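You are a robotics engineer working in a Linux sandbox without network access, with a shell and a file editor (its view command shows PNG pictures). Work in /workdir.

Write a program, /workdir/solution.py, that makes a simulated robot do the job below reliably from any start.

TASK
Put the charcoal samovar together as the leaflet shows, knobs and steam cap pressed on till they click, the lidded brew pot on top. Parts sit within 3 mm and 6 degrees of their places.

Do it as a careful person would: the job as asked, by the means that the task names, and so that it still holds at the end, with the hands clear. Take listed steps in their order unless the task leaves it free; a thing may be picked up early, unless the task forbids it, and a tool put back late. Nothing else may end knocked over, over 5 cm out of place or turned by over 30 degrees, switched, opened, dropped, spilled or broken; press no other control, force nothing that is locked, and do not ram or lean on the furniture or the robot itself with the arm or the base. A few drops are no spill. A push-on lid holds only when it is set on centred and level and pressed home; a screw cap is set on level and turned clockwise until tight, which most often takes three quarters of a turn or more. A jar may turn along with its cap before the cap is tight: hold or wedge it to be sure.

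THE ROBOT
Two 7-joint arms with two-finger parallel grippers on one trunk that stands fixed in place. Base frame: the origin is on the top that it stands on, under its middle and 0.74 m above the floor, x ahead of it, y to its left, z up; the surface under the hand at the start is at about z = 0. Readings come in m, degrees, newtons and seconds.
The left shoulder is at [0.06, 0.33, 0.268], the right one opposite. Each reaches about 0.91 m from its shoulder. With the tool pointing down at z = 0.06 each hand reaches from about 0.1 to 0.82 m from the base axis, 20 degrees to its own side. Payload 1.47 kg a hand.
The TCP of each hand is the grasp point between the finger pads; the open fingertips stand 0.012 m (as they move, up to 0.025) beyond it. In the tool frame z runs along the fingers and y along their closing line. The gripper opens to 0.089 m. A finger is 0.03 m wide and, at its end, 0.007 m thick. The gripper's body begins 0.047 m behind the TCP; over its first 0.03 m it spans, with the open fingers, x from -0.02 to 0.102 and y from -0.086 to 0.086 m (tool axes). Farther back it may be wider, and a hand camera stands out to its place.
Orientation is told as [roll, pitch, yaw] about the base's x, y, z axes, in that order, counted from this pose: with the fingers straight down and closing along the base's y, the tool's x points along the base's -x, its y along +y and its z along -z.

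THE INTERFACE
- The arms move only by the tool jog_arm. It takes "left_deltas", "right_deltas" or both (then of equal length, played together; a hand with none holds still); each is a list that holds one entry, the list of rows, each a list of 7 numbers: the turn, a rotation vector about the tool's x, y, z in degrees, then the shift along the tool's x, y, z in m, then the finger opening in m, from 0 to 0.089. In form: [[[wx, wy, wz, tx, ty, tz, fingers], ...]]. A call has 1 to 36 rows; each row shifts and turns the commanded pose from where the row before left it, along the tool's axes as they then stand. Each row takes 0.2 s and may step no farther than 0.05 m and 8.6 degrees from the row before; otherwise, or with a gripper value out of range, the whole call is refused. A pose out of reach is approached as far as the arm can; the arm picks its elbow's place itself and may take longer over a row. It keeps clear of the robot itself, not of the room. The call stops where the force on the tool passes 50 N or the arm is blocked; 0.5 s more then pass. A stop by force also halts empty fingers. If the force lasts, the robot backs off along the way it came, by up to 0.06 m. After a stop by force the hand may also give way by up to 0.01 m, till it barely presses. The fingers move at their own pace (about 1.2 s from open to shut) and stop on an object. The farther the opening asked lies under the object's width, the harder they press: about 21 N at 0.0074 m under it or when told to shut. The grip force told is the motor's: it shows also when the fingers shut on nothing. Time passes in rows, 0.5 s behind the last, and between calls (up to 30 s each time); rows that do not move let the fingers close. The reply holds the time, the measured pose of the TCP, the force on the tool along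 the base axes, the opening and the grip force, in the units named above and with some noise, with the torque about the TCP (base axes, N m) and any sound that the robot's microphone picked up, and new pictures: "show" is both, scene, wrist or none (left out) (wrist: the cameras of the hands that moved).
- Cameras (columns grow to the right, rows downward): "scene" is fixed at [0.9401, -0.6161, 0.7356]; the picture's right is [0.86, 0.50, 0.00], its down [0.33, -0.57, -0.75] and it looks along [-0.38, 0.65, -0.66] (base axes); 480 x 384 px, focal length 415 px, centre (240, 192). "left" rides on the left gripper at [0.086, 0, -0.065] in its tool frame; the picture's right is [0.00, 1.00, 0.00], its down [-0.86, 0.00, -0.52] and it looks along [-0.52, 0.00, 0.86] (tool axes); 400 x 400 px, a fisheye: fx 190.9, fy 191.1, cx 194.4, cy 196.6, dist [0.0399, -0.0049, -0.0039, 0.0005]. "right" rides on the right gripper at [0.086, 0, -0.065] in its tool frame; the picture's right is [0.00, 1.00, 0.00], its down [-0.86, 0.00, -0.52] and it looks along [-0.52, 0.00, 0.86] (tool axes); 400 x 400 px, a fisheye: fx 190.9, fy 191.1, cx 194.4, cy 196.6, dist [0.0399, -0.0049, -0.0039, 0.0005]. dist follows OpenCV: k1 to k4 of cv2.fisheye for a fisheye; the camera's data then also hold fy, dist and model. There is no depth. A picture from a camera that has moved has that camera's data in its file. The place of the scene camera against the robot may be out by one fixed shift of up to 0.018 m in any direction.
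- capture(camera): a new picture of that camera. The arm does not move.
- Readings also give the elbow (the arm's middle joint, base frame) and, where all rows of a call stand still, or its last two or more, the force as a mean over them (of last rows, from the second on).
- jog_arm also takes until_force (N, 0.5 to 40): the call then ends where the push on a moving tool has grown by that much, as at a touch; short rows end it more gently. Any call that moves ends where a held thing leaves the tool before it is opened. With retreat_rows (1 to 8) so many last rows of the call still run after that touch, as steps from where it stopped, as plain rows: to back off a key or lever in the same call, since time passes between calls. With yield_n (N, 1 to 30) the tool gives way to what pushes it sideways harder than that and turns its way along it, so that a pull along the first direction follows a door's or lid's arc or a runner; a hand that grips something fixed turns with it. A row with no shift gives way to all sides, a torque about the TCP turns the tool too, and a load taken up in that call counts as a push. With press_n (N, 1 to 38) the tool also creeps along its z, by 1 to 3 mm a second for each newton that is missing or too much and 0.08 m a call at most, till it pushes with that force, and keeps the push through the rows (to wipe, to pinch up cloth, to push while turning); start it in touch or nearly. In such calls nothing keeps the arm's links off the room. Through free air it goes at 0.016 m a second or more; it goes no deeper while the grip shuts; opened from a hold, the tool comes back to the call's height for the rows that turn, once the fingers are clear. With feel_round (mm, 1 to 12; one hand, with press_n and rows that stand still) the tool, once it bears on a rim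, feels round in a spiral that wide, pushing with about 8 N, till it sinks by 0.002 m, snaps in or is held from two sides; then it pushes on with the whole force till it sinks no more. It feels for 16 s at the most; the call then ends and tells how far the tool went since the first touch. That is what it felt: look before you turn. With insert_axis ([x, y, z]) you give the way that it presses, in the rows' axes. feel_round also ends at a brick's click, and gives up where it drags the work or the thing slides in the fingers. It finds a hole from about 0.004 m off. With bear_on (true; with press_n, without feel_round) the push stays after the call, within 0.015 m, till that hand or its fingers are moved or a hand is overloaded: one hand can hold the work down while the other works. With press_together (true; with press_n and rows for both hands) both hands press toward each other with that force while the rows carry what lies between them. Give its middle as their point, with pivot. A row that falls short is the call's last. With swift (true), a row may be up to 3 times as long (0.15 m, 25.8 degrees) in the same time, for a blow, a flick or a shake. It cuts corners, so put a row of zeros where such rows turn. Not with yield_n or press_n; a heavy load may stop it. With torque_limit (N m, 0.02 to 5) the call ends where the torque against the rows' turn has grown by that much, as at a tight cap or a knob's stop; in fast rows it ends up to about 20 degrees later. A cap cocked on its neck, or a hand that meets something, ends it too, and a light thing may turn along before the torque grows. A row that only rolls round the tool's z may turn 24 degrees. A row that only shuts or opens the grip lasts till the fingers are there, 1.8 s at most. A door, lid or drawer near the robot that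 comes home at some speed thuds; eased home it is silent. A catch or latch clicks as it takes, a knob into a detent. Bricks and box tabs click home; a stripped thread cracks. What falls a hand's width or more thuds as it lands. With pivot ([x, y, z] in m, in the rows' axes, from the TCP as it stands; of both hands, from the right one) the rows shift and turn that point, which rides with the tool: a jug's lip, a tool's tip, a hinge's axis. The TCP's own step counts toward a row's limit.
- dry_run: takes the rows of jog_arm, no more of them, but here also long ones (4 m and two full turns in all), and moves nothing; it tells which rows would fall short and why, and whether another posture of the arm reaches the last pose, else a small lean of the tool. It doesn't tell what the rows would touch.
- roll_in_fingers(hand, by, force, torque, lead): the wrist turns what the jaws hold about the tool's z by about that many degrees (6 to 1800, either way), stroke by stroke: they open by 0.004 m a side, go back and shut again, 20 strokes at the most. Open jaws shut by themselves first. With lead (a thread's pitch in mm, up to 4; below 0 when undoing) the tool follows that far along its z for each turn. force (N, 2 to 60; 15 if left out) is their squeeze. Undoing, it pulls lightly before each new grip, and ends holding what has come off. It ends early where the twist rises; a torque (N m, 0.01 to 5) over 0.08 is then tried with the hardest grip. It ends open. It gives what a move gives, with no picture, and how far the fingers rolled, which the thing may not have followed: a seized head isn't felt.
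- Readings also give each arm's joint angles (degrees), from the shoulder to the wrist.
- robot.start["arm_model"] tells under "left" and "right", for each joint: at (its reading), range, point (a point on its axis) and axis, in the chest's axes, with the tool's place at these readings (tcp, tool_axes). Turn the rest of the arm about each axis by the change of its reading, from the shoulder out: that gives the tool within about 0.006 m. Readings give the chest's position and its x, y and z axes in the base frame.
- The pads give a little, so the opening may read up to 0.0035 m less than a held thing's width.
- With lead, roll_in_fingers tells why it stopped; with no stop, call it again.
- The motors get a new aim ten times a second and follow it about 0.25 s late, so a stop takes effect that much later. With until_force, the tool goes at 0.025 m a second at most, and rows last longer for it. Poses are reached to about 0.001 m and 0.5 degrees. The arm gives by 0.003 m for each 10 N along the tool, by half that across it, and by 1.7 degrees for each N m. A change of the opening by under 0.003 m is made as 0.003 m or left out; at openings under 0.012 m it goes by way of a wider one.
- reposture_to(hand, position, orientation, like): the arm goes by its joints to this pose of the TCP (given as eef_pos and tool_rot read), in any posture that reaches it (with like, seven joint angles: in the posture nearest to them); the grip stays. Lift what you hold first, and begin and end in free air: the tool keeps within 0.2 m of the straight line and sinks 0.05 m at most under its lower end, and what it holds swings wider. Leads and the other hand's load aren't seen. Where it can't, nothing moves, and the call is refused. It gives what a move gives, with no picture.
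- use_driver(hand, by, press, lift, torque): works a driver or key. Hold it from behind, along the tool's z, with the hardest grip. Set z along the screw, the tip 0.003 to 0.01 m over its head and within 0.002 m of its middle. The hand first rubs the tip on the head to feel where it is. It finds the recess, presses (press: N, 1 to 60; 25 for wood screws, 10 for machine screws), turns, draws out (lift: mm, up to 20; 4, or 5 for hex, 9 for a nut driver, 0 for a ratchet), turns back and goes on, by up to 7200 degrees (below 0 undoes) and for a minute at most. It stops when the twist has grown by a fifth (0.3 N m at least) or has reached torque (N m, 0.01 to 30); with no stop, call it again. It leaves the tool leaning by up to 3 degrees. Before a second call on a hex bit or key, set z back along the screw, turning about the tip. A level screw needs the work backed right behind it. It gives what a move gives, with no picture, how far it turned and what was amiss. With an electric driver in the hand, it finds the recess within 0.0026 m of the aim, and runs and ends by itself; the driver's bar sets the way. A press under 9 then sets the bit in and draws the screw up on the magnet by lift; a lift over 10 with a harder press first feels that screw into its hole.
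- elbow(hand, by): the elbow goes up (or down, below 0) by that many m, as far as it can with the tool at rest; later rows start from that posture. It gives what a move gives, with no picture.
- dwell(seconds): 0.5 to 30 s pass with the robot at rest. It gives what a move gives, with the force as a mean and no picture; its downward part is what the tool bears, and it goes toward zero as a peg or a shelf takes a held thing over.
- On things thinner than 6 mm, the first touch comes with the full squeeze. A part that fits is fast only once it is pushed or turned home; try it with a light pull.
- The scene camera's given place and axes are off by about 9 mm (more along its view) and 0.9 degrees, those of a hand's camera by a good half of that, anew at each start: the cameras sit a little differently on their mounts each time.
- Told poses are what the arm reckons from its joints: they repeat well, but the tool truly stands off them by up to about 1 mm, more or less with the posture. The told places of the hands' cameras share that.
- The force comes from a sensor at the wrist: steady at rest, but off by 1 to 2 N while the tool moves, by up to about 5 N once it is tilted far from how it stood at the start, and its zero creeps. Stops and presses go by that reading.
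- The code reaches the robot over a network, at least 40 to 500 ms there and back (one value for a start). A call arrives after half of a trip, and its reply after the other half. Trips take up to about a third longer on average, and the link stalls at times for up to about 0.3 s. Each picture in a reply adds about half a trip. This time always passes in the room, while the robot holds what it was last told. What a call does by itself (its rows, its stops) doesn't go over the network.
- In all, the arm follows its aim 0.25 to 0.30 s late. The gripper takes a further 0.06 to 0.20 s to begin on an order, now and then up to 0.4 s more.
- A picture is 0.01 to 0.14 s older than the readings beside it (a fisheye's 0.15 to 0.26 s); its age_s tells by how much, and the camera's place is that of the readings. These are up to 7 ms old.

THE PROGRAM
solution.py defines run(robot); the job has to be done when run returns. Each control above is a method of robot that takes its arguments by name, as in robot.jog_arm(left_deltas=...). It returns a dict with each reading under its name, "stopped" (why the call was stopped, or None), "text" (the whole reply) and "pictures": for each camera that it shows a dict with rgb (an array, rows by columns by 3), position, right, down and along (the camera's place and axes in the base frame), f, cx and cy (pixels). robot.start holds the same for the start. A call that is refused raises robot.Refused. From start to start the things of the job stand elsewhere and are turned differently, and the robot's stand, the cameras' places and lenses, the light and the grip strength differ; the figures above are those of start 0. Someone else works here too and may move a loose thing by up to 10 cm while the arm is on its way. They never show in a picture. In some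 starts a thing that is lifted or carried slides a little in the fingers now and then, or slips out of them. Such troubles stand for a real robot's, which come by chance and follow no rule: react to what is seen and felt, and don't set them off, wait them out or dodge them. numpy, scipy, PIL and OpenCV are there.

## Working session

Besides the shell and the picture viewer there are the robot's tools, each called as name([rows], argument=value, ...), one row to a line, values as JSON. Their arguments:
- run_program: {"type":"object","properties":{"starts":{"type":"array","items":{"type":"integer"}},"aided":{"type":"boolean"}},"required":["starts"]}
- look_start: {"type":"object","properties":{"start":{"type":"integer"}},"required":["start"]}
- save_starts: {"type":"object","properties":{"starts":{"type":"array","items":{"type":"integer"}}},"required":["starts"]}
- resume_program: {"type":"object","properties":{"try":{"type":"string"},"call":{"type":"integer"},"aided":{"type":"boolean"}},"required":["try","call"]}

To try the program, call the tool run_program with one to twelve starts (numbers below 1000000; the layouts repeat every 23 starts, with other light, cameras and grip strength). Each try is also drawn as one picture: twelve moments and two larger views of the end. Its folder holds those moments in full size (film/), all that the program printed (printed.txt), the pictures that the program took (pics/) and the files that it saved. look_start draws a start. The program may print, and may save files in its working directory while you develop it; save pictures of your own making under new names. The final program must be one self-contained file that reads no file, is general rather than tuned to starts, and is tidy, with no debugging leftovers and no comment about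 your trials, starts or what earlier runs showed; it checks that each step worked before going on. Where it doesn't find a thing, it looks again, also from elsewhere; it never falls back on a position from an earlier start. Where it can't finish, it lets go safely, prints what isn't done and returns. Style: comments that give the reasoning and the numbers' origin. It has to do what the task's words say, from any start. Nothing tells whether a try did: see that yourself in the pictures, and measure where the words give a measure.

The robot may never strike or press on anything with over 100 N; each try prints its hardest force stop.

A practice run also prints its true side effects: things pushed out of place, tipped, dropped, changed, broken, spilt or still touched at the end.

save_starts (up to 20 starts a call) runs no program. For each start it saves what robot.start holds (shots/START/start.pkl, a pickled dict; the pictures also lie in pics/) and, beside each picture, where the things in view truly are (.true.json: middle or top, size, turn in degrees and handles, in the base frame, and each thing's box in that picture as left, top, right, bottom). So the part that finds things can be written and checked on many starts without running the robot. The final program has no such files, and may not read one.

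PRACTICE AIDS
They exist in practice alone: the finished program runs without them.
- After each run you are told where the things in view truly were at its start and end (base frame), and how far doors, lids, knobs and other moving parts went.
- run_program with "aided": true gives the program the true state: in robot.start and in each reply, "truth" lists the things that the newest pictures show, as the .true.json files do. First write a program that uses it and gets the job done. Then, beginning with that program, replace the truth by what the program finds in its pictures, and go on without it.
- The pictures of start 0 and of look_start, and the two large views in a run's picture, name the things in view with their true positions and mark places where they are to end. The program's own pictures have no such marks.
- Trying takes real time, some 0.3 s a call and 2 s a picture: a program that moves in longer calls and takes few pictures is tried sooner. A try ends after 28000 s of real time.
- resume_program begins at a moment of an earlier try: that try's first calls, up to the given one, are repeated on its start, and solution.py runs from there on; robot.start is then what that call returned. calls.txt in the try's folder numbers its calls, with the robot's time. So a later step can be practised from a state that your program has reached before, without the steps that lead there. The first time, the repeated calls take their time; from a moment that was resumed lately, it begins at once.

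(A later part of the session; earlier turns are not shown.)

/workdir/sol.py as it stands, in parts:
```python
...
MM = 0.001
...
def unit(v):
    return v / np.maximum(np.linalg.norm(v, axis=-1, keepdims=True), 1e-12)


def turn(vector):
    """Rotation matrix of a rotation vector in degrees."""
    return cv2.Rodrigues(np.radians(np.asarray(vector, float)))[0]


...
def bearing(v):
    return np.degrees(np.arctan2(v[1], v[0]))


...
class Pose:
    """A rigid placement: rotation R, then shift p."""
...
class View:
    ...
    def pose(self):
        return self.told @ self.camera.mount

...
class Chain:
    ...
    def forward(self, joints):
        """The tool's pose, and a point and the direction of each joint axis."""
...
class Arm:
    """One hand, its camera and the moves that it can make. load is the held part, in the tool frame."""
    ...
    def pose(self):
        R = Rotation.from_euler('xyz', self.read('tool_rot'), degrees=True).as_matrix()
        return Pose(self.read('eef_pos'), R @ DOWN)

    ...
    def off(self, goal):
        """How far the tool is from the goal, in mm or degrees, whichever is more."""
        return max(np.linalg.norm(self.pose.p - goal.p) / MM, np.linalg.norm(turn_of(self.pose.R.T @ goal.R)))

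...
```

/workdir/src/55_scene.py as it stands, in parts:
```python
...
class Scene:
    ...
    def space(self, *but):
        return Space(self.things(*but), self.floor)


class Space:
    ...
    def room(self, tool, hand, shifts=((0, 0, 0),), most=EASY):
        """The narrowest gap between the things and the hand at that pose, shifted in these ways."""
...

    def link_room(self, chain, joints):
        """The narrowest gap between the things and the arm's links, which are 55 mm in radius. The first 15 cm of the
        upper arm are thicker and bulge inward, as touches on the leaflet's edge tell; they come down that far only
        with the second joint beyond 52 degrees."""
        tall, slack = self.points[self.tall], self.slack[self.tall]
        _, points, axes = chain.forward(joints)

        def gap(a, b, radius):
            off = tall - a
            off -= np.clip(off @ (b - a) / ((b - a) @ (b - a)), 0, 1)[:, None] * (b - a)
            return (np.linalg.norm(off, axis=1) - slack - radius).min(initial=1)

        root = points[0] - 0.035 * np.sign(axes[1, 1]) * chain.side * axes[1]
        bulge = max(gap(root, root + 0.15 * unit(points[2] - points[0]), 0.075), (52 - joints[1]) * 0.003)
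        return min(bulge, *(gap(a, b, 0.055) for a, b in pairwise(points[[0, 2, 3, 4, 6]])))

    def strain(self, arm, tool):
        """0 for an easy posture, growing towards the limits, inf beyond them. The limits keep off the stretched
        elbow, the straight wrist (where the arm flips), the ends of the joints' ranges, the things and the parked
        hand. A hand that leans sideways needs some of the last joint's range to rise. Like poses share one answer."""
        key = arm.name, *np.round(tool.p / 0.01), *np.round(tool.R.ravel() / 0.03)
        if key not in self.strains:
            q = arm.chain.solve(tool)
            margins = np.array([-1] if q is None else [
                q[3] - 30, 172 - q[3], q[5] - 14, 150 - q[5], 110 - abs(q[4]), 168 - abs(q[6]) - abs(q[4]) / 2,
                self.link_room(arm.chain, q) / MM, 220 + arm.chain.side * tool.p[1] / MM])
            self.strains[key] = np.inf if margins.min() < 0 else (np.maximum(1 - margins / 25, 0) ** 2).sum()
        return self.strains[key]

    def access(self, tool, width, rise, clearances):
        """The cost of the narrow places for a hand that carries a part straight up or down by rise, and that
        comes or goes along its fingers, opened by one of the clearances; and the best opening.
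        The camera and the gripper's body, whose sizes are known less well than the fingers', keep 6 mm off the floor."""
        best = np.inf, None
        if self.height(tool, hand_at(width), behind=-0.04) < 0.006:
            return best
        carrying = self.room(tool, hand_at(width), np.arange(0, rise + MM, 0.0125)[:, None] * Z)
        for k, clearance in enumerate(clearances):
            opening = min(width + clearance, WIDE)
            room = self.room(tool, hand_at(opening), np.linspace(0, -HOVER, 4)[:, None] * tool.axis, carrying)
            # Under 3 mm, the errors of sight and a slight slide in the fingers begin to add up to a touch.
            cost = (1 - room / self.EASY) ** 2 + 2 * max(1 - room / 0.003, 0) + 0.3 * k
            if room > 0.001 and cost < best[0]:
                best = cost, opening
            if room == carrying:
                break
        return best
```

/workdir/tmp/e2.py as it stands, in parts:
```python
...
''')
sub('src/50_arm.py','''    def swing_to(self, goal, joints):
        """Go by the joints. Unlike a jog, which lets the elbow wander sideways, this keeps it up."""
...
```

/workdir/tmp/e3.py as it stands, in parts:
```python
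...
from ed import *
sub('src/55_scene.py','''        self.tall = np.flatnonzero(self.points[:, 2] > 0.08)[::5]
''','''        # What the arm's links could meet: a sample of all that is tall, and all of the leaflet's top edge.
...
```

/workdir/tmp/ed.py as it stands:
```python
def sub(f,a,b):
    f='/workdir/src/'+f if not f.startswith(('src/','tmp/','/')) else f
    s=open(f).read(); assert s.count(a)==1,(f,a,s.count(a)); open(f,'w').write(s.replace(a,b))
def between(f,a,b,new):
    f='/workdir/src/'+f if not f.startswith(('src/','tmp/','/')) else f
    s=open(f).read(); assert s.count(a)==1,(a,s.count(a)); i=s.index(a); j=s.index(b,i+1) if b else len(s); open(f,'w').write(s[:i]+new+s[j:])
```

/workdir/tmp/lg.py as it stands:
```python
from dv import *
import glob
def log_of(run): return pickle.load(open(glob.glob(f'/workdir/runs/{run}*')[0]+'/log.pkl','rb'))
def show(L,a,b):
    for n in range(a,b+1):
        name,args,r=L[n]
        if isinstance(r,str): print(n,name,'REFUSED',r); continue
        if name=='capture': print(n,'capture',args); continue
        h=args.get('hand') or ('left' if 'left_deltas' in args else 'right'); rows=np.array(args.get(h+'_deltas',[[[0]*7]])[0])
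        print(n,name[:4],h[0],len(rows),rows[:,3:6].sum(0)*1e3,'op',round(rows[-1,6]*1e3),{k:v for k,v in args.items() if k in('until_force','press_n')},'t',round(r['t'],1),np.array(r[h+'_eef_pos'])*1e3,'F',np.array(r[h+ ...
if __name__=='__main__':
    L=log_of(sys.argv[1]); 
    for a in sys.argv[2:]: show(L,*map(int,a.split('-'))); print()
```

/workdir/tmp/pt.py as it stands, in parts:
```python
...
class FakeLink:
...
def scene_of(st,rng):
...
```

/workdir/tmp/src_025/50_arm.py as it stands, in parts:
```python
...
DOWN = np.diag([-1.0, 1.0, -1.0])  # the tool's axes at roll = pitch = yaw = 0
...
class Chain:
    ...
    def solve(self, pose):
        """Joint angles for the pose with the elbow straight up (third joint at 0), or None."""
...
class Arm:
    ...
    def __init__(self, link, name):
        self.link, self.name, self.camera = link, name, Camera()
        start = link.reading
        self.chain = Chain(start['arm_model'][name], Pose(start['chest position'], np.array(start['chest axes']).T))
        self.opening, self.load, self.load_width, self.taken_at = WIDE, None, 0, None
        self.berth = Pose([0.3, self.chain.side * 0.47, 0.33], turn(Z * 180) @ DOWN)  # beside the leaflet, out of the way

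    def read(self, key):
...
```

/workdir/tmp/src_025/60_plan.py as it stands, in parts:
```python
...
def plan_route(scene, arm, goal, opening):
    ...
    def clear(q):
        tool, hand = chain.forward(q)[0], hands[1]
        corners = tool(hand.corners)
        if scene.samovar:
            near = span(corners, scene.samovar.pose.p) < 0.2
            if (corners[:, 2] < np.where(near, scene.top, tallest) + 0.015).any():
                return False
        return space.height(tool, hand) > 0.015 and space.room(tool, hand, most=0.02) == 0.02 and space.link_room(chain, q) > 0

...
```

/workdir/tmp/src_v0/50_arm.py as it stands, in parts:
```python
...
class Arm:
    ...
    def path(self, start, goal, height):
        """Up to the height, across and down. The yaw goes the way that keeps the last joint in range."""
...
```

```bash
cd /workdir && cat src/10_geometry.py src/20_hand.py
```

```text
"""Puts the charcoal samovar together in the leaflet's order: grips and tap key, flue, ring lid, steam cap and knobs,
crown, brew pot and its lid.

Every thing has a solid model. The hand cameras find it by its colours and place it by its edges, after their mounts
have been corrected on the samovar. A planner picks the arm and the grasp; a part that is tipped over or badly placed
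is first put down somewhere better. Each part is lined up by pictures, lowered till it touches, and then checked: by
sight, or by its click. Whatever goes amiss makes the program look again and repeat the step.

Lengths are in m and angles in degrees, unless a comment or the factor MM says otherwise.
"""

from collections import Counter, namedtuple
from copy import copy
from functools import cache, cached_property
from itertools import pairwise, product

import cv2
import numpy as np
from scipy import ndimage
from scipy.spatial import KDTree
from scipy.spatial.transform import Rotation

MM = 0.001
X, Y, Z = np.eye(3)


# ---------------------------------------------------------------- geometry

def unit(v):
    return v / np.maximum(np.linalg.norm(v, axis=-1, keepdims=True), 1e-12)


def turn(vector):
    """Rotation matrix of a rotation vector in degrees."""
    return cv2.Rodrigues(np.radians(np.asarray(vector, float)))[0]


def turn_of(matrix):
    """Rotation vector, in degrees, of a rotation matrix."""
    return Rotation.from_matrix(matrix).as_rotvec(degrees=True)


def angle(a, b):
    return np.degrees(np.arccos(np.clip(unit(a) @ unit(b), -1, 1)))


def span(a, b):
    """The distance between points as seen from above."""
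    return np.linalg.norm((a - b)[..., :2], axis=-1)


def heading(degrees):
    return turn(Z * degrees) @ X


def bearing(v):
    return np.degrees(np.arctan2(v[1], v[0]))


def swing(a, b):
    """The shortest rotation that takes direction a to direction b."""
    axis = np.cross(a, b)
    if np.linalg.norm(axis) < 1e-9:
        axis = np.cross(a, X if abs(a[0]) < 0.9 else Y)
    return turn(unit(axis) * angle(a, b))


class Pose:
    """A rigid placement: rotation R, then shift p."""

    def __init__(self, p=(0, 0, 0), R=np.eye(3)):
        self.p, self.R = np.array(p, float), np.array(R, float)

    def __matmul__(self, other):
        return Pose(self(other.p), self.R @ other.R)

    def __call__(self, points):
        return np.asarray(points, float) @ self.R.T + self.p

    @property
    def inv(self):
        return Pose(-self.p @ self.R, self.R.T)

    @property
    def axis(self):
        return self.R[:, 2]

    def shifted(self, by):
        return Pose(self.p + by, self.R)

    def nudged(self, step, about=(0, 0, 0)):
        """Shifted by step[:3] and turned by step[3:], in the outer frame's axes, about a point of its own."""
        R = turn(step[3:]) @ self.R
        return Pose(self(about) + step[:3] - R @ about, R)


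# ---------------------------------------------------------------- solid models

WOOD, BRASS, BLACK, BROWN, COPPER, WHITE, BLUE, TIN, FLOOR = range(9)


class Lathe:
    """A solid of revolution. The profile is (radius, height) in mm, counterclockwise round the material;
    a third entry changes the material from that corner on."""

    def __init__(self, material, profile, at=(0, 0, 0), axis=Z):
        self.frame = Pose(np.array(at) * MM, swing(Z, unit(np.array(axis, float))))
        self.corners = np.array([c[:2] for c in profile]) * MM
        self.materials = []
        for corner in profile[:-1]:
            material = corner[2] if len(corner) > 2 else material
            self.materials.append(material)

    def moved(self, pose):
        lathe = copy(self)
        lathe.frame = pose @ self.frame
        return lathe


class Prism:
    """A convex quadrangle (x, z in mm) drawn out from y0 to y1, then turned by R."""

    def __init__(self, material, polygon, y0, y1, R=np.eye(3)):
        self.material = material
        self.ends = [np.array([(x, y, z) for x, z in polygon]) * MM @ R.T for y in (y0, y1)]
        along = unit(self.ends[1][0] - self.ends[0][0])
        sides = unit(np.cross(along, np.roll(self.ends[0], -1, 0) - self.ends[0]))
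        sides *= np.sign(((self.ends[0] - self.ends[0].mean(0)) * sides).sum(1))[:, None]
        self.normals = np.vstack([sides, -along, along])
        self.offsets = (self.normals * np.vstack([self.ends[0], self.ends[0][0], self.ends[1][0]])).sum(1)
        near, far = self.ends
        self.faces = [(near[k - 1], near[k], far[k], far[k - 1]) for k in (1, 2, 3, 0)] + self.ends


def rod(material, radius, start, end):
    axis = np.subtract(end, start)
    length = np.linalg.norm(axis)
    return Lathe(material, [(0, 0), (radius, 0), (radius, length), (0, length)], start, axis)


def block(material, low, high):
    return Prism(material, [(low[0], low[2]), (high[0], low[2]), (high[0], high[2]), (low[0], high[2])],
                 low[1], high[1])


def spread(length, spacing, least=1):
    """Evenly spaced fractions of a line, none at its ends."""
    n = max(least, int(length / spacing + 0.37))
    return (np.arange(n) + 0.5) / n


class Shape:
    """A union of lathes and prisms that can tell its edges from a viewpoint and be hit by rays."""

    def __init__(self, pieces, spacing=1.5):
        self.pieces, self.spacing = pieces, spacing * MM
        self.prisms = [p for p in pieces if isinstance(p, Prism)]
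        cones, rims = [], []
        for lathe in pieces:
            if isinstance(lathe, Lathe):
                self._add_lathe(lathe, cones, rims)
        for prism in self.prisms:
            self._add_prism(prism, rims)
        self.origins = np.array([c[0].p for c in cones]).reshape(-1, 3)
        self.frames = np.array([c[0].R for c in cones]).reshape(-1, 3, 3)
        self.starts, self.ends, self.slopes = (np.array([c[k] for c in cones]).reshape(-1, 2) for k in (1, 2, 3))
        self.materials = np.array([c[4] for c in cones] + [p.material for p in self.prisms])
        self.rims = [np.concatenate(column) for column in zip(*rims)]
        runs = [spread(np.linalg.norm(c[2] - c[1]), self.spacing) for c in cones]
        self.limb_cone = np.repeat(np.arange(len(cones)), [len(r) for r in runs]).astype(int)
        self.limb_run = np.concatenate(runs + [[]])

    def _add_lathe(self, lathe, cones, rims):
        steps = unit(np.diff(lathe.corners, axis=0))
        slopes = np.column_stack([steps[:, 1], -steps[:, 0]])
        for k, material in enumerate(lathe.materials):
            cones.append((lathe.frame, lathe.corners[k], lathe.corners[k + 1], slopes[k], material))
            r, z = lathe.corners[k]
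            if r > 0:
                phi = 2 * np.pi * spread(2 * np.pi * r, self.spacing, 12)
                out = np.column_stack([np.cos(phi), np.sin(phi), 0 * phi]) @ lathe.frame.R.T
                axis = lathe.frame.axis
                sharp = slopes[k] @ slopes[k - 1] < 0.8 or material != lathe.materials[k - 1]
                rims.append((lathe.frame.p + r * out + z * axis, np.cross(axis, out),
                             *(s[0] * out + s[1] * axis for s in (slopes[k - 1], slopes[k])),
                             np.full(len(phi), sharp)))

    def _add_prism(self, prism, rims):
        n = len(prism.ends[0])
        for k in range(n):
            lines = [(prism.ends[0][k], prism.ends[1][k], (k - 1) % n)]
            lines += [(prism.ends[e][k], prism.ends[e][(k + 1) % n], n + e) for e in (0, 1)]
            for a, b, other in lines:
                run = spread(np.linalg.norm(b - a), self.spacing)[:, None]
                ones = np.ones_like(run)
                rims.append((a + run * (b - a), ones * unit(b - a), ones * prism.normals[k],
                             ones * prism.normals[other], np.full(len(run), True)))

    def edges(self, eye):
        """Points, tangents and validity of all creases and contours, hidden ones included."""
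        points, tangents, first, second, sharp = self.rims
        front = [((eye - points) * normal).sum(1) > 0 for normal in (first, second)]
        found = [(points, tangents, (front[0] != front[1]) | (sharp & front[0]))]
        # On a cone the contour lies at the two azimuths where the normal is square to the line of sight.
        local = np.einsum('sij,si->sj', self.frames, eye - self.origins)
        cosine = (((self.slopes * self.starts).sum(1) - self.slopes[:, 1] * local[:, 2])
                  / (self.slopes[:, 0] * np.hypot(local[:, 0], local[:, 1]) + 1e-12))
        c = self.limb_cone
        step = (self.ends - self.starts)[c]
        place = self.starts[c] + self.limb_run[:, None] * step
        for side in (-1, 1):
            phi = np.arctan2(local[:, 1], local[:, 0]) + side * np.arccos(np.clip(cosine, -1, 1))
            out = (self.frames[:, :, 0] * np.cos(phi)[:, None] + self.frames[:, :, 1] * np.sin(phi)[:, None])[c]
            axis = self.frames[c, :, 2]
            found.append((self.origins[c] + place[:, :1] * out + place[:, 1:] * axis,
                          unit(step[:, :1] * out + step[:, 1:] * axis), np.abs(cosine[c]) < 1))
        return [np.concatenate(column) for column in zip(*found)]

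    def cast(self, eye, rays):
        """Distance to the first hit of each ray from the eye (inf for a miss), and the material there."""
        hits = []
        if len(self.origins):
            axes, off = self.frames[:, :, 2], eye - self.origins
            z0, dz = (off * axes).sum(1), rays @ axes.T
            a, b, c = 1 - dz * dz, rays @ off.T - z0 * dz, (off * off).sum(1) - z0 * z0
            nr, nz = self.slopes.T
            rest = (self.slopes * self.starts).sum(1) - nz * z0
            qa, qb = nr * nr * a - (nz * dz) ** 2, nr * nr * b + rest * nz * dz
            root = np.sqrt(np.maximum(qb * qb - qa * (nr * nr * c - rest * rest), 0))
            t = (-qb + np.array([-1, 1])[:, None, None] * root) / np.where(np.abs(qa) < 1e-14, 1e-14, qa)
            dr = np.sqrt(np.maximum((a * t + 2 * b) * t + c, 0)) - self.starts[:, 0]
            dh = z0 + t * dz - self.starts[:, 1]
            run = nr * dh - nz * dr
            good = (t > 0) & (np.abs(nr * dr + nz * dh) < 1e-6) & (run >= 0)
            good &= run <= np.linalg.norm(self.ends - self.starts, axis=1)
            hits.append(np.where(good, t, np.inf).min(0))
        for prism in self.prisms:
            speed = rays @ prism.normals.T + 1e-15
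            t = (prism.offsets - prism.normals @ eye) / speed
            enter, leave = np.where(speed < 0, t, 0).max(1), np.where(speed > 0, t, np.inf).min(1)
            hits.append(np.where((enter < leave) & (enter > 0), enter, np.inf)[:, None])
        hits = np.hstack(hits)
        distance = hits.min(1)
        return distance, np.where(np.isfinite(distance), self.materials[hits.argmin(1)], -1)

    def skin(self, spacing):
        """Points about that far apart on all faces, with their normals, areas and materials."""
        patches = []
        for origin, frame, start, end, slope, material in zip(self.origins, self.frames, self.starts, self.ends,
                                                              self.slopes, self.materials):
            length = np.linalg.norm(end - start)
            runs = spread(length, spacing)
            for k, (r, z) in enumerate(start + runs[:, None] * (end - start)):
                phi = 2 * np.pi * (spread(2 * np.pi * r, spacing, 4) + 0.382 * (k + len(patches)))
                out = np.column_stack([np.cos(phi), np.sin(phi), 0 * phi]) @ frame.T
                patches.append((origin + r * out + z * frame[:, 2], slope[0] * out + slope[1] * frame[:, 2],
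                                2 * np.pi * r * length / len(runs), material))
        for prism in self.prisms:
            for (a, b, c, d), normal in zip(prism.faces, prism.normals):
                u = spread(np.linalg.norm(b - a), spacing)[:, None, None]
                v = spread(np.linalg.norm(d - a), spacing)[None, :, None]
                points = ((1 - v) * (a + u * (b - a)) + v * (d + u * (c - d))).reshape(-1, 3)
                patches.append((points, np.tile(normal, (len(points), 1)),
                                np.linalg.norm(np.cross(c - a, d - b)) / 2, prism.material))
        counts = np.array([len(patch[0]) for patch in patches])
        points, normals, areas, materials = zip(*patches)
        return np.vstack(points), np.vstack(normals), np.repeat(areas / counts, counts), np.repeat(materials, counts)
# ---------------------------------------------------------------- the hand

WIDE = 0.089
LENS = Pose([0.086, 0, -0.065], turn(Y * -31.2) @ turn(Z * 90))  # the hand camera in the tool frame, as told


def tip_of(width):
    """How far the fingertips stand beyond the TCP; measured by touching the table at these openings."""
    return np.interp(width / MM, [0, 20, 30, 50, 70, 89], [24.2, 25, 24.8, 22.9, 18.8, 12.3]) * MM


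def bar(start, end, half_thickness, half_depth, across):
    """A box (centre, axes, half sizes) that runs from start to end and is half_depth deep along across."""
    start, end = np.array(start, float), np.array(end, float)
    along = unit(end - start)
    return ((start + end) / 2, np.column_stack([along, across, np.cross(along, across)]),
            (np.linalg.norm(end - start) / 2, half_depth, half_thickness))


class Hand:
    """The gripper, its camera and the wrist as boxes in the tool frame.
    The sizes (mm) were read off pictures that one hand took of the other. A load adds the box round it."""

    def __init__(self, width, load=None):
        gap, tip, swung = width / MM / 2, tip_of(width) / MM, (width / MM - 20) / 69
        knuckle = (55 + 24 * swung, -43 - 25 * swung)
        boxes = [bar((0, s * (gap + 3.7), tip), (0, s * (gap + 3.7), tip - 42), 3.7, 15.3, X) for s in (-1, 1)]
        for s in (-1, 1):
            root = (0, s * (gap + 10), tip - 44)
            boxes += [bar((0, s * (gap + 10), tip - 8), (0, s * (gap + 10), tip - 48), 5, 9, X),
                      bar(root, (0, s * (knuckle[0] + 4), knuckle[1] - 2), 9, 8, X),
                      bar((0, s * knuckle[0], knuckle[1] + 6), (0, s * 45, -88), 9, 7, X),
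                      bar(root, (0, s * 19, -70), 8, 14, X)]
        boxes += [bar((2, 0, -46), (2, 0, -90), 52, 27, X), bar((0, 0, -90), (0, 0, -155), 49, 36, X),
                  bar((-45, 0, -79), (-45, 0, -121), 17, 14, X), bar((85, 0, -67), (101, 0, -95), 16, 16, Y),
                  bar((34, 0, -123), (88, 0, -87), 7, 8, Y), bar((0, 8, -155), (0, 8, -180), 47, 39, X),
                  bar((0, 0, -180), (0, 0, -290), 42, 42, X)]
        if load:
            low, high = load.kind.low, load.kind.high
            boxes.append((load.pose((low + high) / 2) / MM, load.pose.R, (high - low) / 2 / MM))
        self.centres, self.axes, self.halves = (np.array(column, float) for column in zip(*boxes))
        self.centres *= MM
        self.halves *= MM
        self.stacked = self.axes.transpose(1, 0, 2).reshape(3, -1)
        self.offsets = np.einsum('bi,bij->bj', self.centres, self.axes)
        arms = np.array(list(product((-1, 1), repeat=3))) * self.halves[:, None]
        self.corners = (self.centres[:, None] + np.einsum('bij,bkj->bki', self.axes, arms)).reshape(-1, 3)
        self.low, self.high = self.corners.min(0), self.corners.max(0)

    def distance(self, points):
        """From each point to the nearest box."""
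        local = self.stacked.T @ points.T - self.offsets.reshape(-1, 1)
        outside = np.maximum(np.abs(local) - self.halves.reshape(-1, 1), 0) ** 2
        return np.sqrt((outside[::3] + outside[1::3] + outside[2::3]).min(0))

    def cast(self, eye, rays, grow=0.0007):
        """Distance along each ray to the hand; the camera's own housing is left out for an eye at the lens."""
        start = (eye @ self.stacked).reshape(-1, 3) - self.offsets
        slow = 1 / ((rays @ self.stacked).reshape(-1, *self.halves.shape) + 1e-15)
        middle, half = -start * slow, (self.halves + grow) * np.abs(slow)
        enter, leave = (middle - half).max(2), (middle + half).min(2)
        return np.where((enter < leave) & (enter > 0.025), enter, np.inf).min(1)


hand_at = cache(Hand)
```

```bash
cd /workdir && cat > tmp/h1.py <<'E'
from pt import *
np.set_printoptions(precision=0,suppress=True,linewidth=220)
def housing(chain,q,pts):
    _,P,A=chain.forward(q); inward=-np.sign(A[1,1])*chain.side*A[1]; off=pts-P[0]; s=off@inward; r=np.linalg.norm(off-s[:,None]*inward,axis=1)
    o=np.c_[r-.056,s-.14]; return (np.linalg.norm(np.maximum(o,0),axis=1)+np.minimum(o.max(1),0)).min()
J=np.arange(-45,31,7.5); print('   ',J)
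for st in range(23):
    sc=scene_of(st,np.random.default_rng(0)); link=FakeLink(st)
    for n in('right','left'):
        a=Arm(link,n); d=np.array([housing(a.chain,np.array([j,20,0,100,0,60,0.]),sc.leaflet.cloud) for j in J])*1e3
        if d.min()<40: print(st,n,d,sc.leaflet.pose.p[:2]*1e3,round(bearing(sc.leaflet.pose.R[:,0])), 'pb',sc.boards[0].pose.p[:2]*1e3, 'shoulder',a.chain.shoulder*1e3)
E
./py tmp/h1.py
```

```text
    [-45. -38. -30. -22. -15.  -8.   0.   8.  15.  22.  30.]
0 right [ 6.  2. -0.  8. 23. 38. 56. 69. 78. 86. 90.] [200. -30.] 92 pb [ 545. -290.] shoulder [  60. -330.  268.]
0 left [ 38.  41.  41.  38.  32.  33.  45.  62.  79.  94. 107.] [200. -30.] 92 pb [ 545. -290.] shoulder [ 60. 330. 268.]
1 right [ 25.  24.  34.  47.  62.  79.  96. 106. 113. 117. 118.] [246. -42.] 90 pb [ 544. -316.] shoulder [  60. -330.  268.]
2 right [13. 11.  6.  6. 21. 39. 54. 68. 79. 88. 94.] [225. -21.] 84 pb [ 525. -219.] shoulder [  60. -330.  268.]
3 right [ -9.  -7.  -7.  -9. -13.  -2.  14.  29.  43.  54.  63.] [192. -14.] 82 pb [ 539. -316.] shoulder [  60. -330.  268.]
3 left [ 44.  43.  38.  33.  39.  53.  70.  87. 101. 113. 121.] [192. -14.] 82 pb [ 539. -316.] shoulder [ 60. 330. 268.]
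4 right [ 20.  18.  13.  12.  24.  40.  58.  73.  85.  94. 101.] [198. -11.] 93 pb [ 540. -215.] shoulder [  60. -330.  268.]
4 left [21. 23. 22. 19. 13. 20. 37. 54. 69. 82. 92.] [198. -11.] 93 pb [ 540. -215.] shoulder [ 60. 330. 268.]
5 left [19. 22. 22. 20. 15. 15. 31. 48. 64. 77. 88.] [216.  -8.] 100 pb [ 537. -231.] shoulder [ 60. 330. 268.]
6 left [19. 21. 21. 17. 11. 20. 38. 54. 69. 81. 91.] [223.  -2.] 100 pb [ 540. -315.] shoulder [ 60. 330. 268.]
7 right [-5. -8. -9.  2. 16. 32. 50. 61. 70. 76. 80.] [200. -38.] 90 pb [ 540. -315.] shoulder [  60. -330.  268.]
8 right [ -3.  -5. -10.  -2.  11.  28.  45.  57.  67.  75.  80.] [198. -30.] 89 pb [ 537. -277.] shoulder [  60. -330.  268.]
8 left [ 43.  45.  44.  40.  34.  40.  53.  71.  87. 102. 113.] [198. -30.] 89 pb [ 537. -277.] shoulder [ 60. 330. 268.]
9 right [-20. -21. -20. -15.  -2.  13.  29.  40.  49.  57.  62.] [186. -39.] 88 pb [ 540. -317.] shoulder [  60. -330.  268.]
9 left [ 43.  47.  47.  44.  39.  38.  48.  64.  81.  97. 110.] [186. -39.] 88 pb [ 540. -317.] shoulder [ 60. 330. 268.]
10 right [-35. -33. -27. -16.  -5.  11.  24.  33.  40.  46.  49.] [188. -57.] 86 pb [ 518. -380.] shoulder [  60. -330.  268.]
11 right [ 16.  18.  26.  37.  50.  65.  82.  99. 106. 109. 109.] [213. -51.] 98 pb [ 527. -222.] shoulder [  60. -330.  268.]
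12 right [ 5.  7.  6.  2. -0. 12. 29. 45. 59. 70. 79.] [186.  -4.] 88 pb [ 540. -220.] shoulder [  60. -330.  268.]
12 left [18. 19. 17. 12. 10. 26. 43. 59. 72. 84. 93.] [186.  -4.] 88 pb [ 540. -220.] shoulder [ 60. 330. 268.]
13 right [ 5.  2.  8. 19. 33. 48. 65. 81. 88. 93. 95.] [200. -44.] 96 pb [ 541. -317.] shoulder [  60. -330.  268.]
13 left [ 40.  46.  49.  49.  45.  39.  41.  53.  70.  88. 103.] [200. -44.] 96 pb [ 541. -317.] shoulder [ 60. 330. 268.]
14 right [-11. -15.  -7.   3.  18.  35.  49.  59.  67.  73.  75.] [213. -47.] 86 pb [ 550. -330.] shoulder [  60. -330.  268.]
15 right [-5. -8. -9.  2. 15. 31. 49. 61. 69. 76. 80.] [196. -37.] 91 pb [ 546. -316.] shoulder [  60. -330.  268.]
15 left [ 42.  46.  46.  44.  38.  37.  47.  63.  81.  96. 109.] [196. -37.] 91 pb [ 546. -316.] shoulder [ 60. 330. 268.]
16 right [-8. -4.  5. 17. 32. 48. 65. 74. 80. 83. 84.] [213. -59.] 91 pb [ 562. -382.] shoulder [  60. -330.  268.]
17 right [ 39.  35.  39.  48.  61.  74.  90. 107. 121. 127. 129.] [208. -26.] 102 pb [ 546. -217.] shoulder [  60. -330.  268.]
17 left [23. 29. 33. 33. 31. 25. 24. 37. 55. 71. 86.] [208. -26.] 102 pb [ 546. -217.] shoulder [ 60. 330. 268.]
18 right [-2.  7. 19. 32. 48. 65. 77. 80. 81. 79. 73.] [ 238. -100.] 87 pb [ 540. -265.] shoulder [  60. -330.  268.]
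19 right [-16. -19. -18.  -5.   8.  25.  38.  48.  57.  63.  67.] [212. -46.] 83 pb [ 543. -231.] shoulder [  60. -330.  268.]
20 right [12. 12. 10.  5.  7. 23. 41. 56. 70. 81. 89.] [191.  -5.] 90 pb [ 540. -292.] shoulder [  60. -330.  268.]
20 left [18. 19. 17. 13.  9. 24. 41. 57. 71. 82. 92.] [191.  -5.] 90 pb [ 540. -292.] shoulder [ 60. 330. 268.]
21 right [ 7.  1.  6. 17. 30. 46. 62. 79. 86. 92. 95.] [197. -39.] 96 pb [ 572. -312.] shoulder [  60. -330.  268.]
21 left [34. 40. 43. 43. 39. 33. 36. 49. 66. 83. 97.] [197. -39.] 96 pb [ 572. -312.] shoulder [ 60. 330. 268.]
22 right [ 7.  2.  4. 13. 27. 42. 58. 76. 84. 90. 94.] [190. -35.] 97 pb [ 540. -315.] shoulder [  60. -330.  268.]
22 left [25. 31. 35. 36. 34. 29. 26. 38. 55. 72. 87.] [190. -35.] 97 pb [ 540. -315.] shoulder [ 60. 330. 268.]
```

```bash
cd /workdir && cp -r src tmp/src_026 && cat > tmp/e1.py <<'E'
import sys; sys.path.insert(0,'tmp')
from ed import *
sub('src/50_arm.py','''        self.berth = Pose([0.3, self.chain.side * 0.47, 0.33], turn(Z * 180) @ DOWN)  # beside the leaflet, out of the way
''','''        # The hand waits leaning outward: out of the way, yet with the arm straight ahead and its shoulder off the leaflet.
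        self.berth = Pose([0.32, self.chain.side * 0.48, 0.37], turn(X * 35 * self.chain.side) @ turn(Z * 180) @ DOWN)
''')
between('src/55_scene.py','    def link_room(','    def access(','''    def link_room(self, chain, joints):
        """The narrowest gaps between the things and the arm's links, which are 55 mm in radius, and between them and
        the shoulder. That is a drum which reaches 14 cm inward, and swings against the leaflet's top corner as the arm
        turns outward. The first 15 cm of the upper arm bulge inward too; they come down that far only with the second
        joint beyond 52 degrees. These sizes are from the postures at which the arm touches the leaflet."""
        tall, slack = self.points[self.tall], self.slack[self.tall]
        _, points, axes = chain.forward(joints)

        def gap(a, b, radius):
            off = tall - a
            off -= np.clip(off @ (b - a) / ((b - a) @ (b - a)), 0, 1)[:, None] * (b - a)
            return (np.linalg.norm(off, axis=1) - slack - radius).min(initial=1)

        inward = -np.sign(axes[1, 1]) * chain.side * axes[1]
        root, along = points[0] + 0.035 * inward, (tall - points[0]) @ inward
        bulge = max(gap(root, root + 0.15 * unit(points[2] - points[0]), 0.075), (52 - joints[1]) * 0.003)
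        drum = np.maximum(np.linalg.norm(tall - points[0] - along[:, None] * inward, axis=1) - 0.056, along - 0.14)
        return min(bulge, *(gap(a, b, 0.055) for a, b in pairwise(points[[0, 2, 3, 4, 6]]))), drum.min(initial=1)

    def strain(self, arm, tool):
        """0 for an easy posture, growing towards the limits, inf beyond them. The limits keep off the stretched
        elbow, the straight wrist (where the arm flips), the ends of the joints' ranges, the things and the parked
        hand. A hand that leans sideways needs some of the last joint's range to rise. The shoulder can do no more
        than nudge the leaflet, so that is dear but no limit. Like poses share one answer."""
        key = arm.name, *np.round(tool.p / 0.01), *np.round(tool.R.ravel() / 0.03)
        if key not in self.strains:
            self.strains[key] = np.inf
            if (q := arm.chain.solve(tool)) is not None:
                links, shoulder = self.link_room(arm.chain, q)
                margins = np.array([q[3] - 30, 172 - q[3], q[5] - 14, 150 - q[5], 110 - abs(q[4]), links / MM,
                                    168 - abs(q[6]) - abs(q[4]) / 2, 220 + arm.chain.side * tool.p[1] / MM])
                if margins.min() >= 0:
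                    self.strains[key] = (np.maximum(1 - margins / 25, 0) ** 2).sum() + 1.5 * max(1 - shoulder / 0.012, 0) ** 2
        return self.strains[key]

''')
sub('src/60_plan.py',"space.room(tool, hand, most=0.02) == 0.02 and space.link_room(chain, q) > 0","space.room(tool, hand, most=0.02) == 0.02 and space.link_room(chain, q)[0] > 0")
E
python3 tmp/e1.py; ./build.sh; cat tmp/ed.py
cat > tmp/h2.py <<'E'
from pt import *
np.set_printoptions(precision=0,suppress=True,linewidth=220)
link=FakeLink(10); sc=scene_of(10,np.random.default_rng(0))
for n in('right','left'):
    a=Arm(link,n); q=a.chain.solve(a.berth); print(n,q,a.berth.axis*100,a.chain.forward(q)[1]*1e3,sc.space().strain(a,a.berth),np.array(sc.space().link_room(a.chain,q))*1e3)
E
./py tmp/h2.py
```

```text
def sub(f,a,b):
    f='/workdir/src/'+f if not f.startswith(('src/','tmp/','/')) else f
    s=open(f).read(); assert s.count(a)==1,(f,a,s.count(a)); open(f,'w').write(s.replace(a,b))
def between(f,a,b,new):
    f='/workdir/src/'+f if not f.startswith(('src/','tmp/','/')) else f
    s=open(f).read(); assert s.count(a)==1,(a,s.count(a)); i=s.index(a); j=s.index(b,i+1) if b else len(s); open(f,'w').write(s[:i]+new+s[j:])
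right [ -3. -43.   0. 137. -35.  85.   0.] [  0. -57. -82.] [[  60. -330.  268.]
 [  60. -330.  268.]
 [-141. -321.  482.]
 [-102. -323.  518.]
 [ 244. -338.  572.]
 [ 244. -338.  572.]
 [ 320. -394.  493.]] 0.0 [39. 21.]
left [ -3. -43.   0. 137. -35.  85.   0.] [  0.  57. -82.] [[  60.  330.  268.]
 [  60.  330.  268.]
 [-141.  321.  481.]
 [-102.  323.  517.]
 [ 244.  338.  572.]
 [ 244.  338.  572.]
 [ 320.  394.  493.]] 0.0 [137.  44.]
```

```bash
cd /workdir && ./py - <<'E' 2>/dev/null || true
E
python3 - <<'E'
import cv2,numpy as np
ims=[cv2.imread(f'/workdir/shots/{k}/pics/000_scene.png') for k in (0,3,9,10,14,18)]
cv2.imwrite('/workdir/tmp/a.png',np.vstack([np.hstack(ims[:3]),np.hstack(ims[3:])]))
E
(./py tmp/pt.py 0 1 2 3 4 5 6 7 8 9 10 11 > tmp/pt_a.txt 2>&1 &) ; (./py tmp/pt.py 12 13 14 15 16 17 18 19 20 21 22 > tmp/pt_b.txt 2>&1 &) ; sleep 1
```

```text
(no output)
```

View /workdir/tmp/a.png

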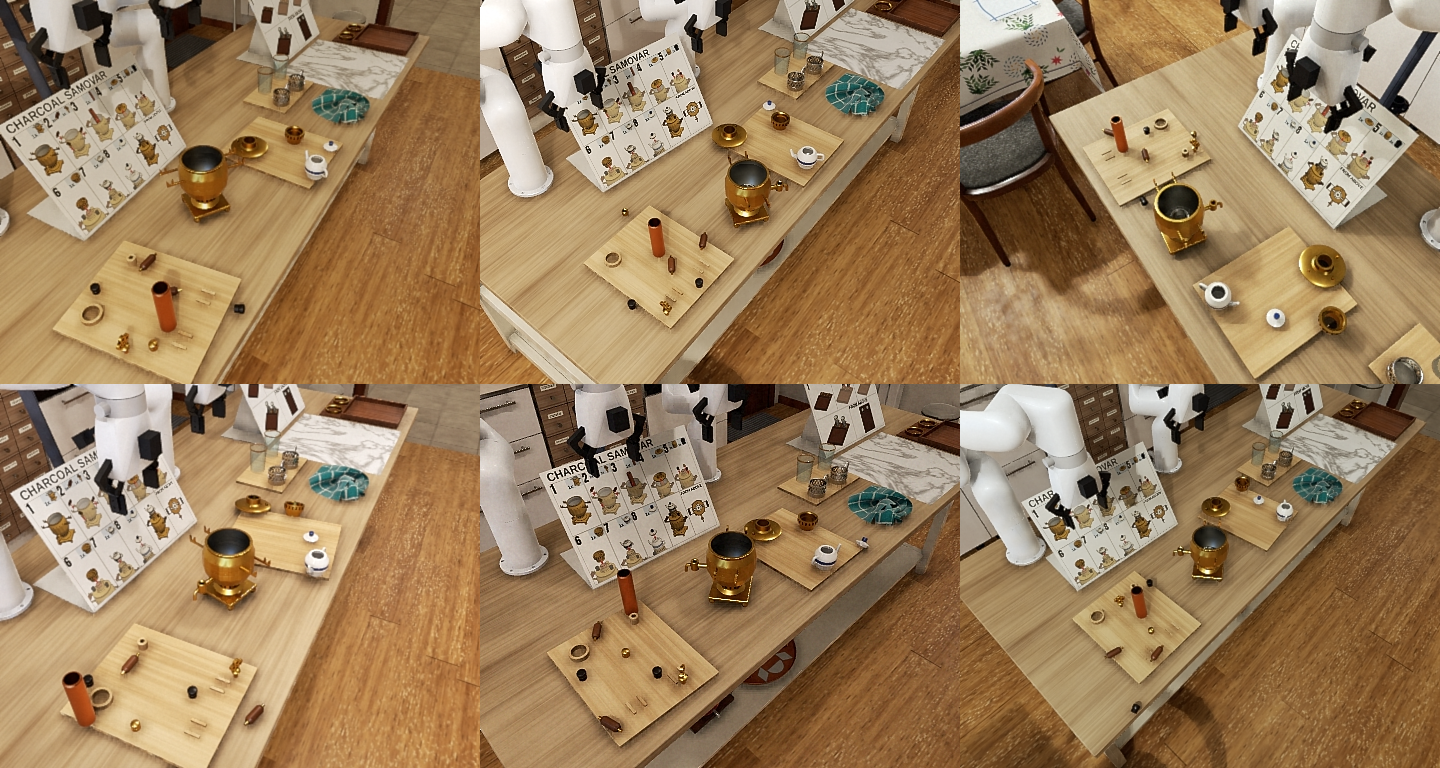

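```bash
cd /workdir && cat tmp/sl.py; timeout 500 ./py tmp/sl.py 2>&1 | tail -40; cat tmp/st.py
```

```text
"""where all slips so far happened"""
from lg import *
for d in sorted(glob.glob('/workdir/runs/0[12]*/log.pkl')):
    L=pickle.load(open(d,'rb')); took=None
    for n,(name,a,r) in enumerate(L):
        if isinstance(r,str) or name in('capture','start'): continue
        h=a.get('hand') or ('left' if 'left_deltas' in a else 'right'); w=r[h+'_grip_width']; p=np.array(r[h+'_eef_pos'])
        if name=='jog_arm':
            op=a[h+'_deltas'][0][-1][6]
            if op>0: took=None
            elif took is None and w>.004: took=(p,r['t'],w); last=p; path=0; continue
        if took:
            path+=np.linalg.norm(p-last); last=p
            if w<took[2]-.0035: print(d.split('/')[-2],n,name,'w %.0f'%(took[2]*1e3),'after %.1fs path %.0f mm'%(r['t']-took[1],path*1e3),'at',p*1e3,r.get('heard') or '',str(r['stopped'])[:60]); took=None
017_start39 305 jog_arm w 43 after 4.0s path 153 mm at [457.6 112.5 206.4] thud stopped in row 9 (right hand): the held thing left the tool;
017_start39 455 jog_arm w 19 after 10.2s path 386 mm at [ 550.9 -329.8   98.1]  stopped in row 9 (right hand): the held thing left the tool;
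021_start36 177 reposture_to w 18 after 6.7s path 257 mm at [ 502.  -140.3  210. ] thud stopped (right hand): the held thing left the tool; the comm
021_start36 580 jog_arm w 58 after 3.9s path 83 mm at [384.  348.4 131. ]  stopped in row 5 (left hand): the held thing left the tool; 
024_start87 193 jog_arm w 32 after 3.6s path 98 mm at [ 466.4 -260.6  163.9]  stopped in row 6 (right hand): the held thing left the tool;
024_start87 420 jog_arm w 18 after 20.5s path 554 mm at [ 552.7 -335.5   77.5]  stopped in row 18 (right hand): the held thing left the tool
024_start87 581 jog_arm w 18 after 28.0s path 531 mm at [ 551.5 -335.1  112.7]  stopped in row 9 (right hand): the held thing left the tool;
024_start87 668 jog_arm w 32 after 3.5s path 84 mm at [ 574.7 -352.1  148.3]  stopped in row 5 (right hand): the held thing left the tool;
024_start87 711 jog_arm w 6 after 18.3s path 425 mm at [ 543.1 -358.4   91.7]  stopped in row 1 (right hand): the held thing left the tool;
024_start87 818 jog_arm w 18 after 16.6s path 320 mm at [ 589.5 -375.    70.9]  stopped in row 14 (right hand): the held thing left the tool
024_start88 447 reposture_to w 20 after 7.5s path 174 mm at [ 532.1 -187.5  180.3] thud stopped (right hand): the held thing left the tool; the comm
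025_start73 69 reposture_to w 18 after 7.6s path 417 mm at [626.7   7.5 212.3] thud stopped (right hand): the held thing left the tool; the comm
025_start87 266 jog_arm w 31 after 3.9s path 123 mm at [ 534.7 -239.3  252.4]  stopped in row 8 (right hand): the held thing left the tool;
025_start87 324 reposture_to w 42 after 9.2s path 437 mm at [544.8  71.2 268.2]  stopped (left hand): the held thing left the tool; the comma
"""stress test of the planner: one part fallen somewhere"""
from pt import *
from scipy.spatial import ConvexHull
COM={KEY:.0276,LID:.012,CROWN:.019,POT:.026,POT_LID:.009,KNOB:.011,CAP:.009}
def rest(kind,rng):
    P=kind.cloud[ConvexHull(kind.cloud).vertices]-Z*COM.get(kind,kind.middle[2]); u=unit(rng.normal(size=3))
    for s in [.25]*15+[.08]*30+[.02]*30+[.004]*30:
        U=unit(u+s*rng.normal(size=(30,3))); U[0]=u; u=U[(-U@P.T).max(1).argmin()]
    return turn(Z*rng.uniform(0,360))@swing(u,Z)
def case(st,k,seed):
    rng=np.random.default_rng(seed); sc=scene_of(st,rng); link=FakeLink(st)
    job=Job.__new__(Job); job.link=link; job.scene=sc; job.arms=[Arm(link,n) for n in('left','right')]
    for a in job.arms: setpose(a,a.berth)
    for step in STEPS[:k+1]:
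        part=next((p for p in sc.loose if p.kind is step.kind),None)
        if part: sc.loose.remove(part); home=part.middle
        else: part=Thing(step.kind,Pose()); home=sc.samovar.pose.p
        if step is not STEPS[k]: part.pose=job.seat_of(step); sc.set_placed(sc.placed+[part])
    kind=part.kind; tree=KDTree(np.vstack([t.cloud for t in sc.things()]))
    while True:
        R=rest(kind,rng); c=home+(sc.samovar.pose.p-home)*rng.uniform(0,1)+rng.normal(size=3)*.05
        part.pose=Pose(at_height(c,.1)-R@kind.middle,R); drop(part,sc)
        g=sc.ground(part.cloud)
        if .33<part.middle[0]<.725 and abs(part.middle[1])<.5 and g.min()==g.max() and tree.query(part.cloud)[0].min()>.001: break
    sc.loose.append(part); return job,part,step
def solve(job,mine,step):
    sc=job.scene; out=[]; job.locate=lambda kind,near:min((p for p in sc.loose if p.kind is kind),key=lambda p:np.linalg.norm(p.middle-near))
    for k in range(6):
        job.detours=k
        part,plan,dest=job.choose(mine,step)
        if not plan:
            t=time.time()
            try: arm,tool,stroke=plan_shove(sc,job.arms,part)
            except Trouble: return False,out+['STUCK']
            out.append(f'S>{arm.name[0]}{np.linalg.norm(stroke)*1e3:.0f}/{lean(tool.R):.0f}[{time.time()-t:.0f}s]'); part.pose=part.pose.shifted(stroke-.012*unit(stroke)); continue
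        pick=part.pose@plan.grasp.pose; put=plan.placing.pose@plan.grasp.pose
        out.append(f"{'N>' if part is not mine else 'R>' if dest else ''}{plan.arm.name[0]}{plan.cost:.1f}/w{plan.grasp.width*1e3:.0f}/{lean(pick.R):.0f}/{lean(put.R):.0f}/t{angle(plan.placing.pose.axis,Z):.0f}")
        if not dest: return True,out
        part.pose=plan.placing.pose; tl=angle(part.pose.axis,Z)
        if tl<30 or(tl>150 and part.kind.reversible): part.pose=turned_about_middle(part,swing(part.pose.axis,Z*np.sign(part.pose.axis[2]))).pose
        elif tl>105: part.pose=turned_about_middle(part,swing(part.pose.axis,unit(at_height(part.pose.axis,-0.12 if part.kind is CAP else 0.1)))).pose
        drop(part,sc)
    return False,out+['LOOP']
if __name__=='__main__':
    for k in map(int,sys.argv[1].split(',')):
        for seed in range(int(sys.argv[2]),int(sys.argv[3])):
            st=(seed*7+k)%23; job,part,step=case(st,k,seed); t0=time.time(); sc=job.scene
            d=f"{k} {seed} L{st} {part.kind.name} at {(part.middle*1e3).round()} sam {span(part.middle,sc.samovar.pose.p)*1e3:.0f} tilt {angle(part.pose.axis,Z):.0f}"
            ok,out=solve(job,part,step); print('OK  ' if ok else 'FAIL',d,' '.join(out),'%.0fs'%(time.time()-t0),flush=True)
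```

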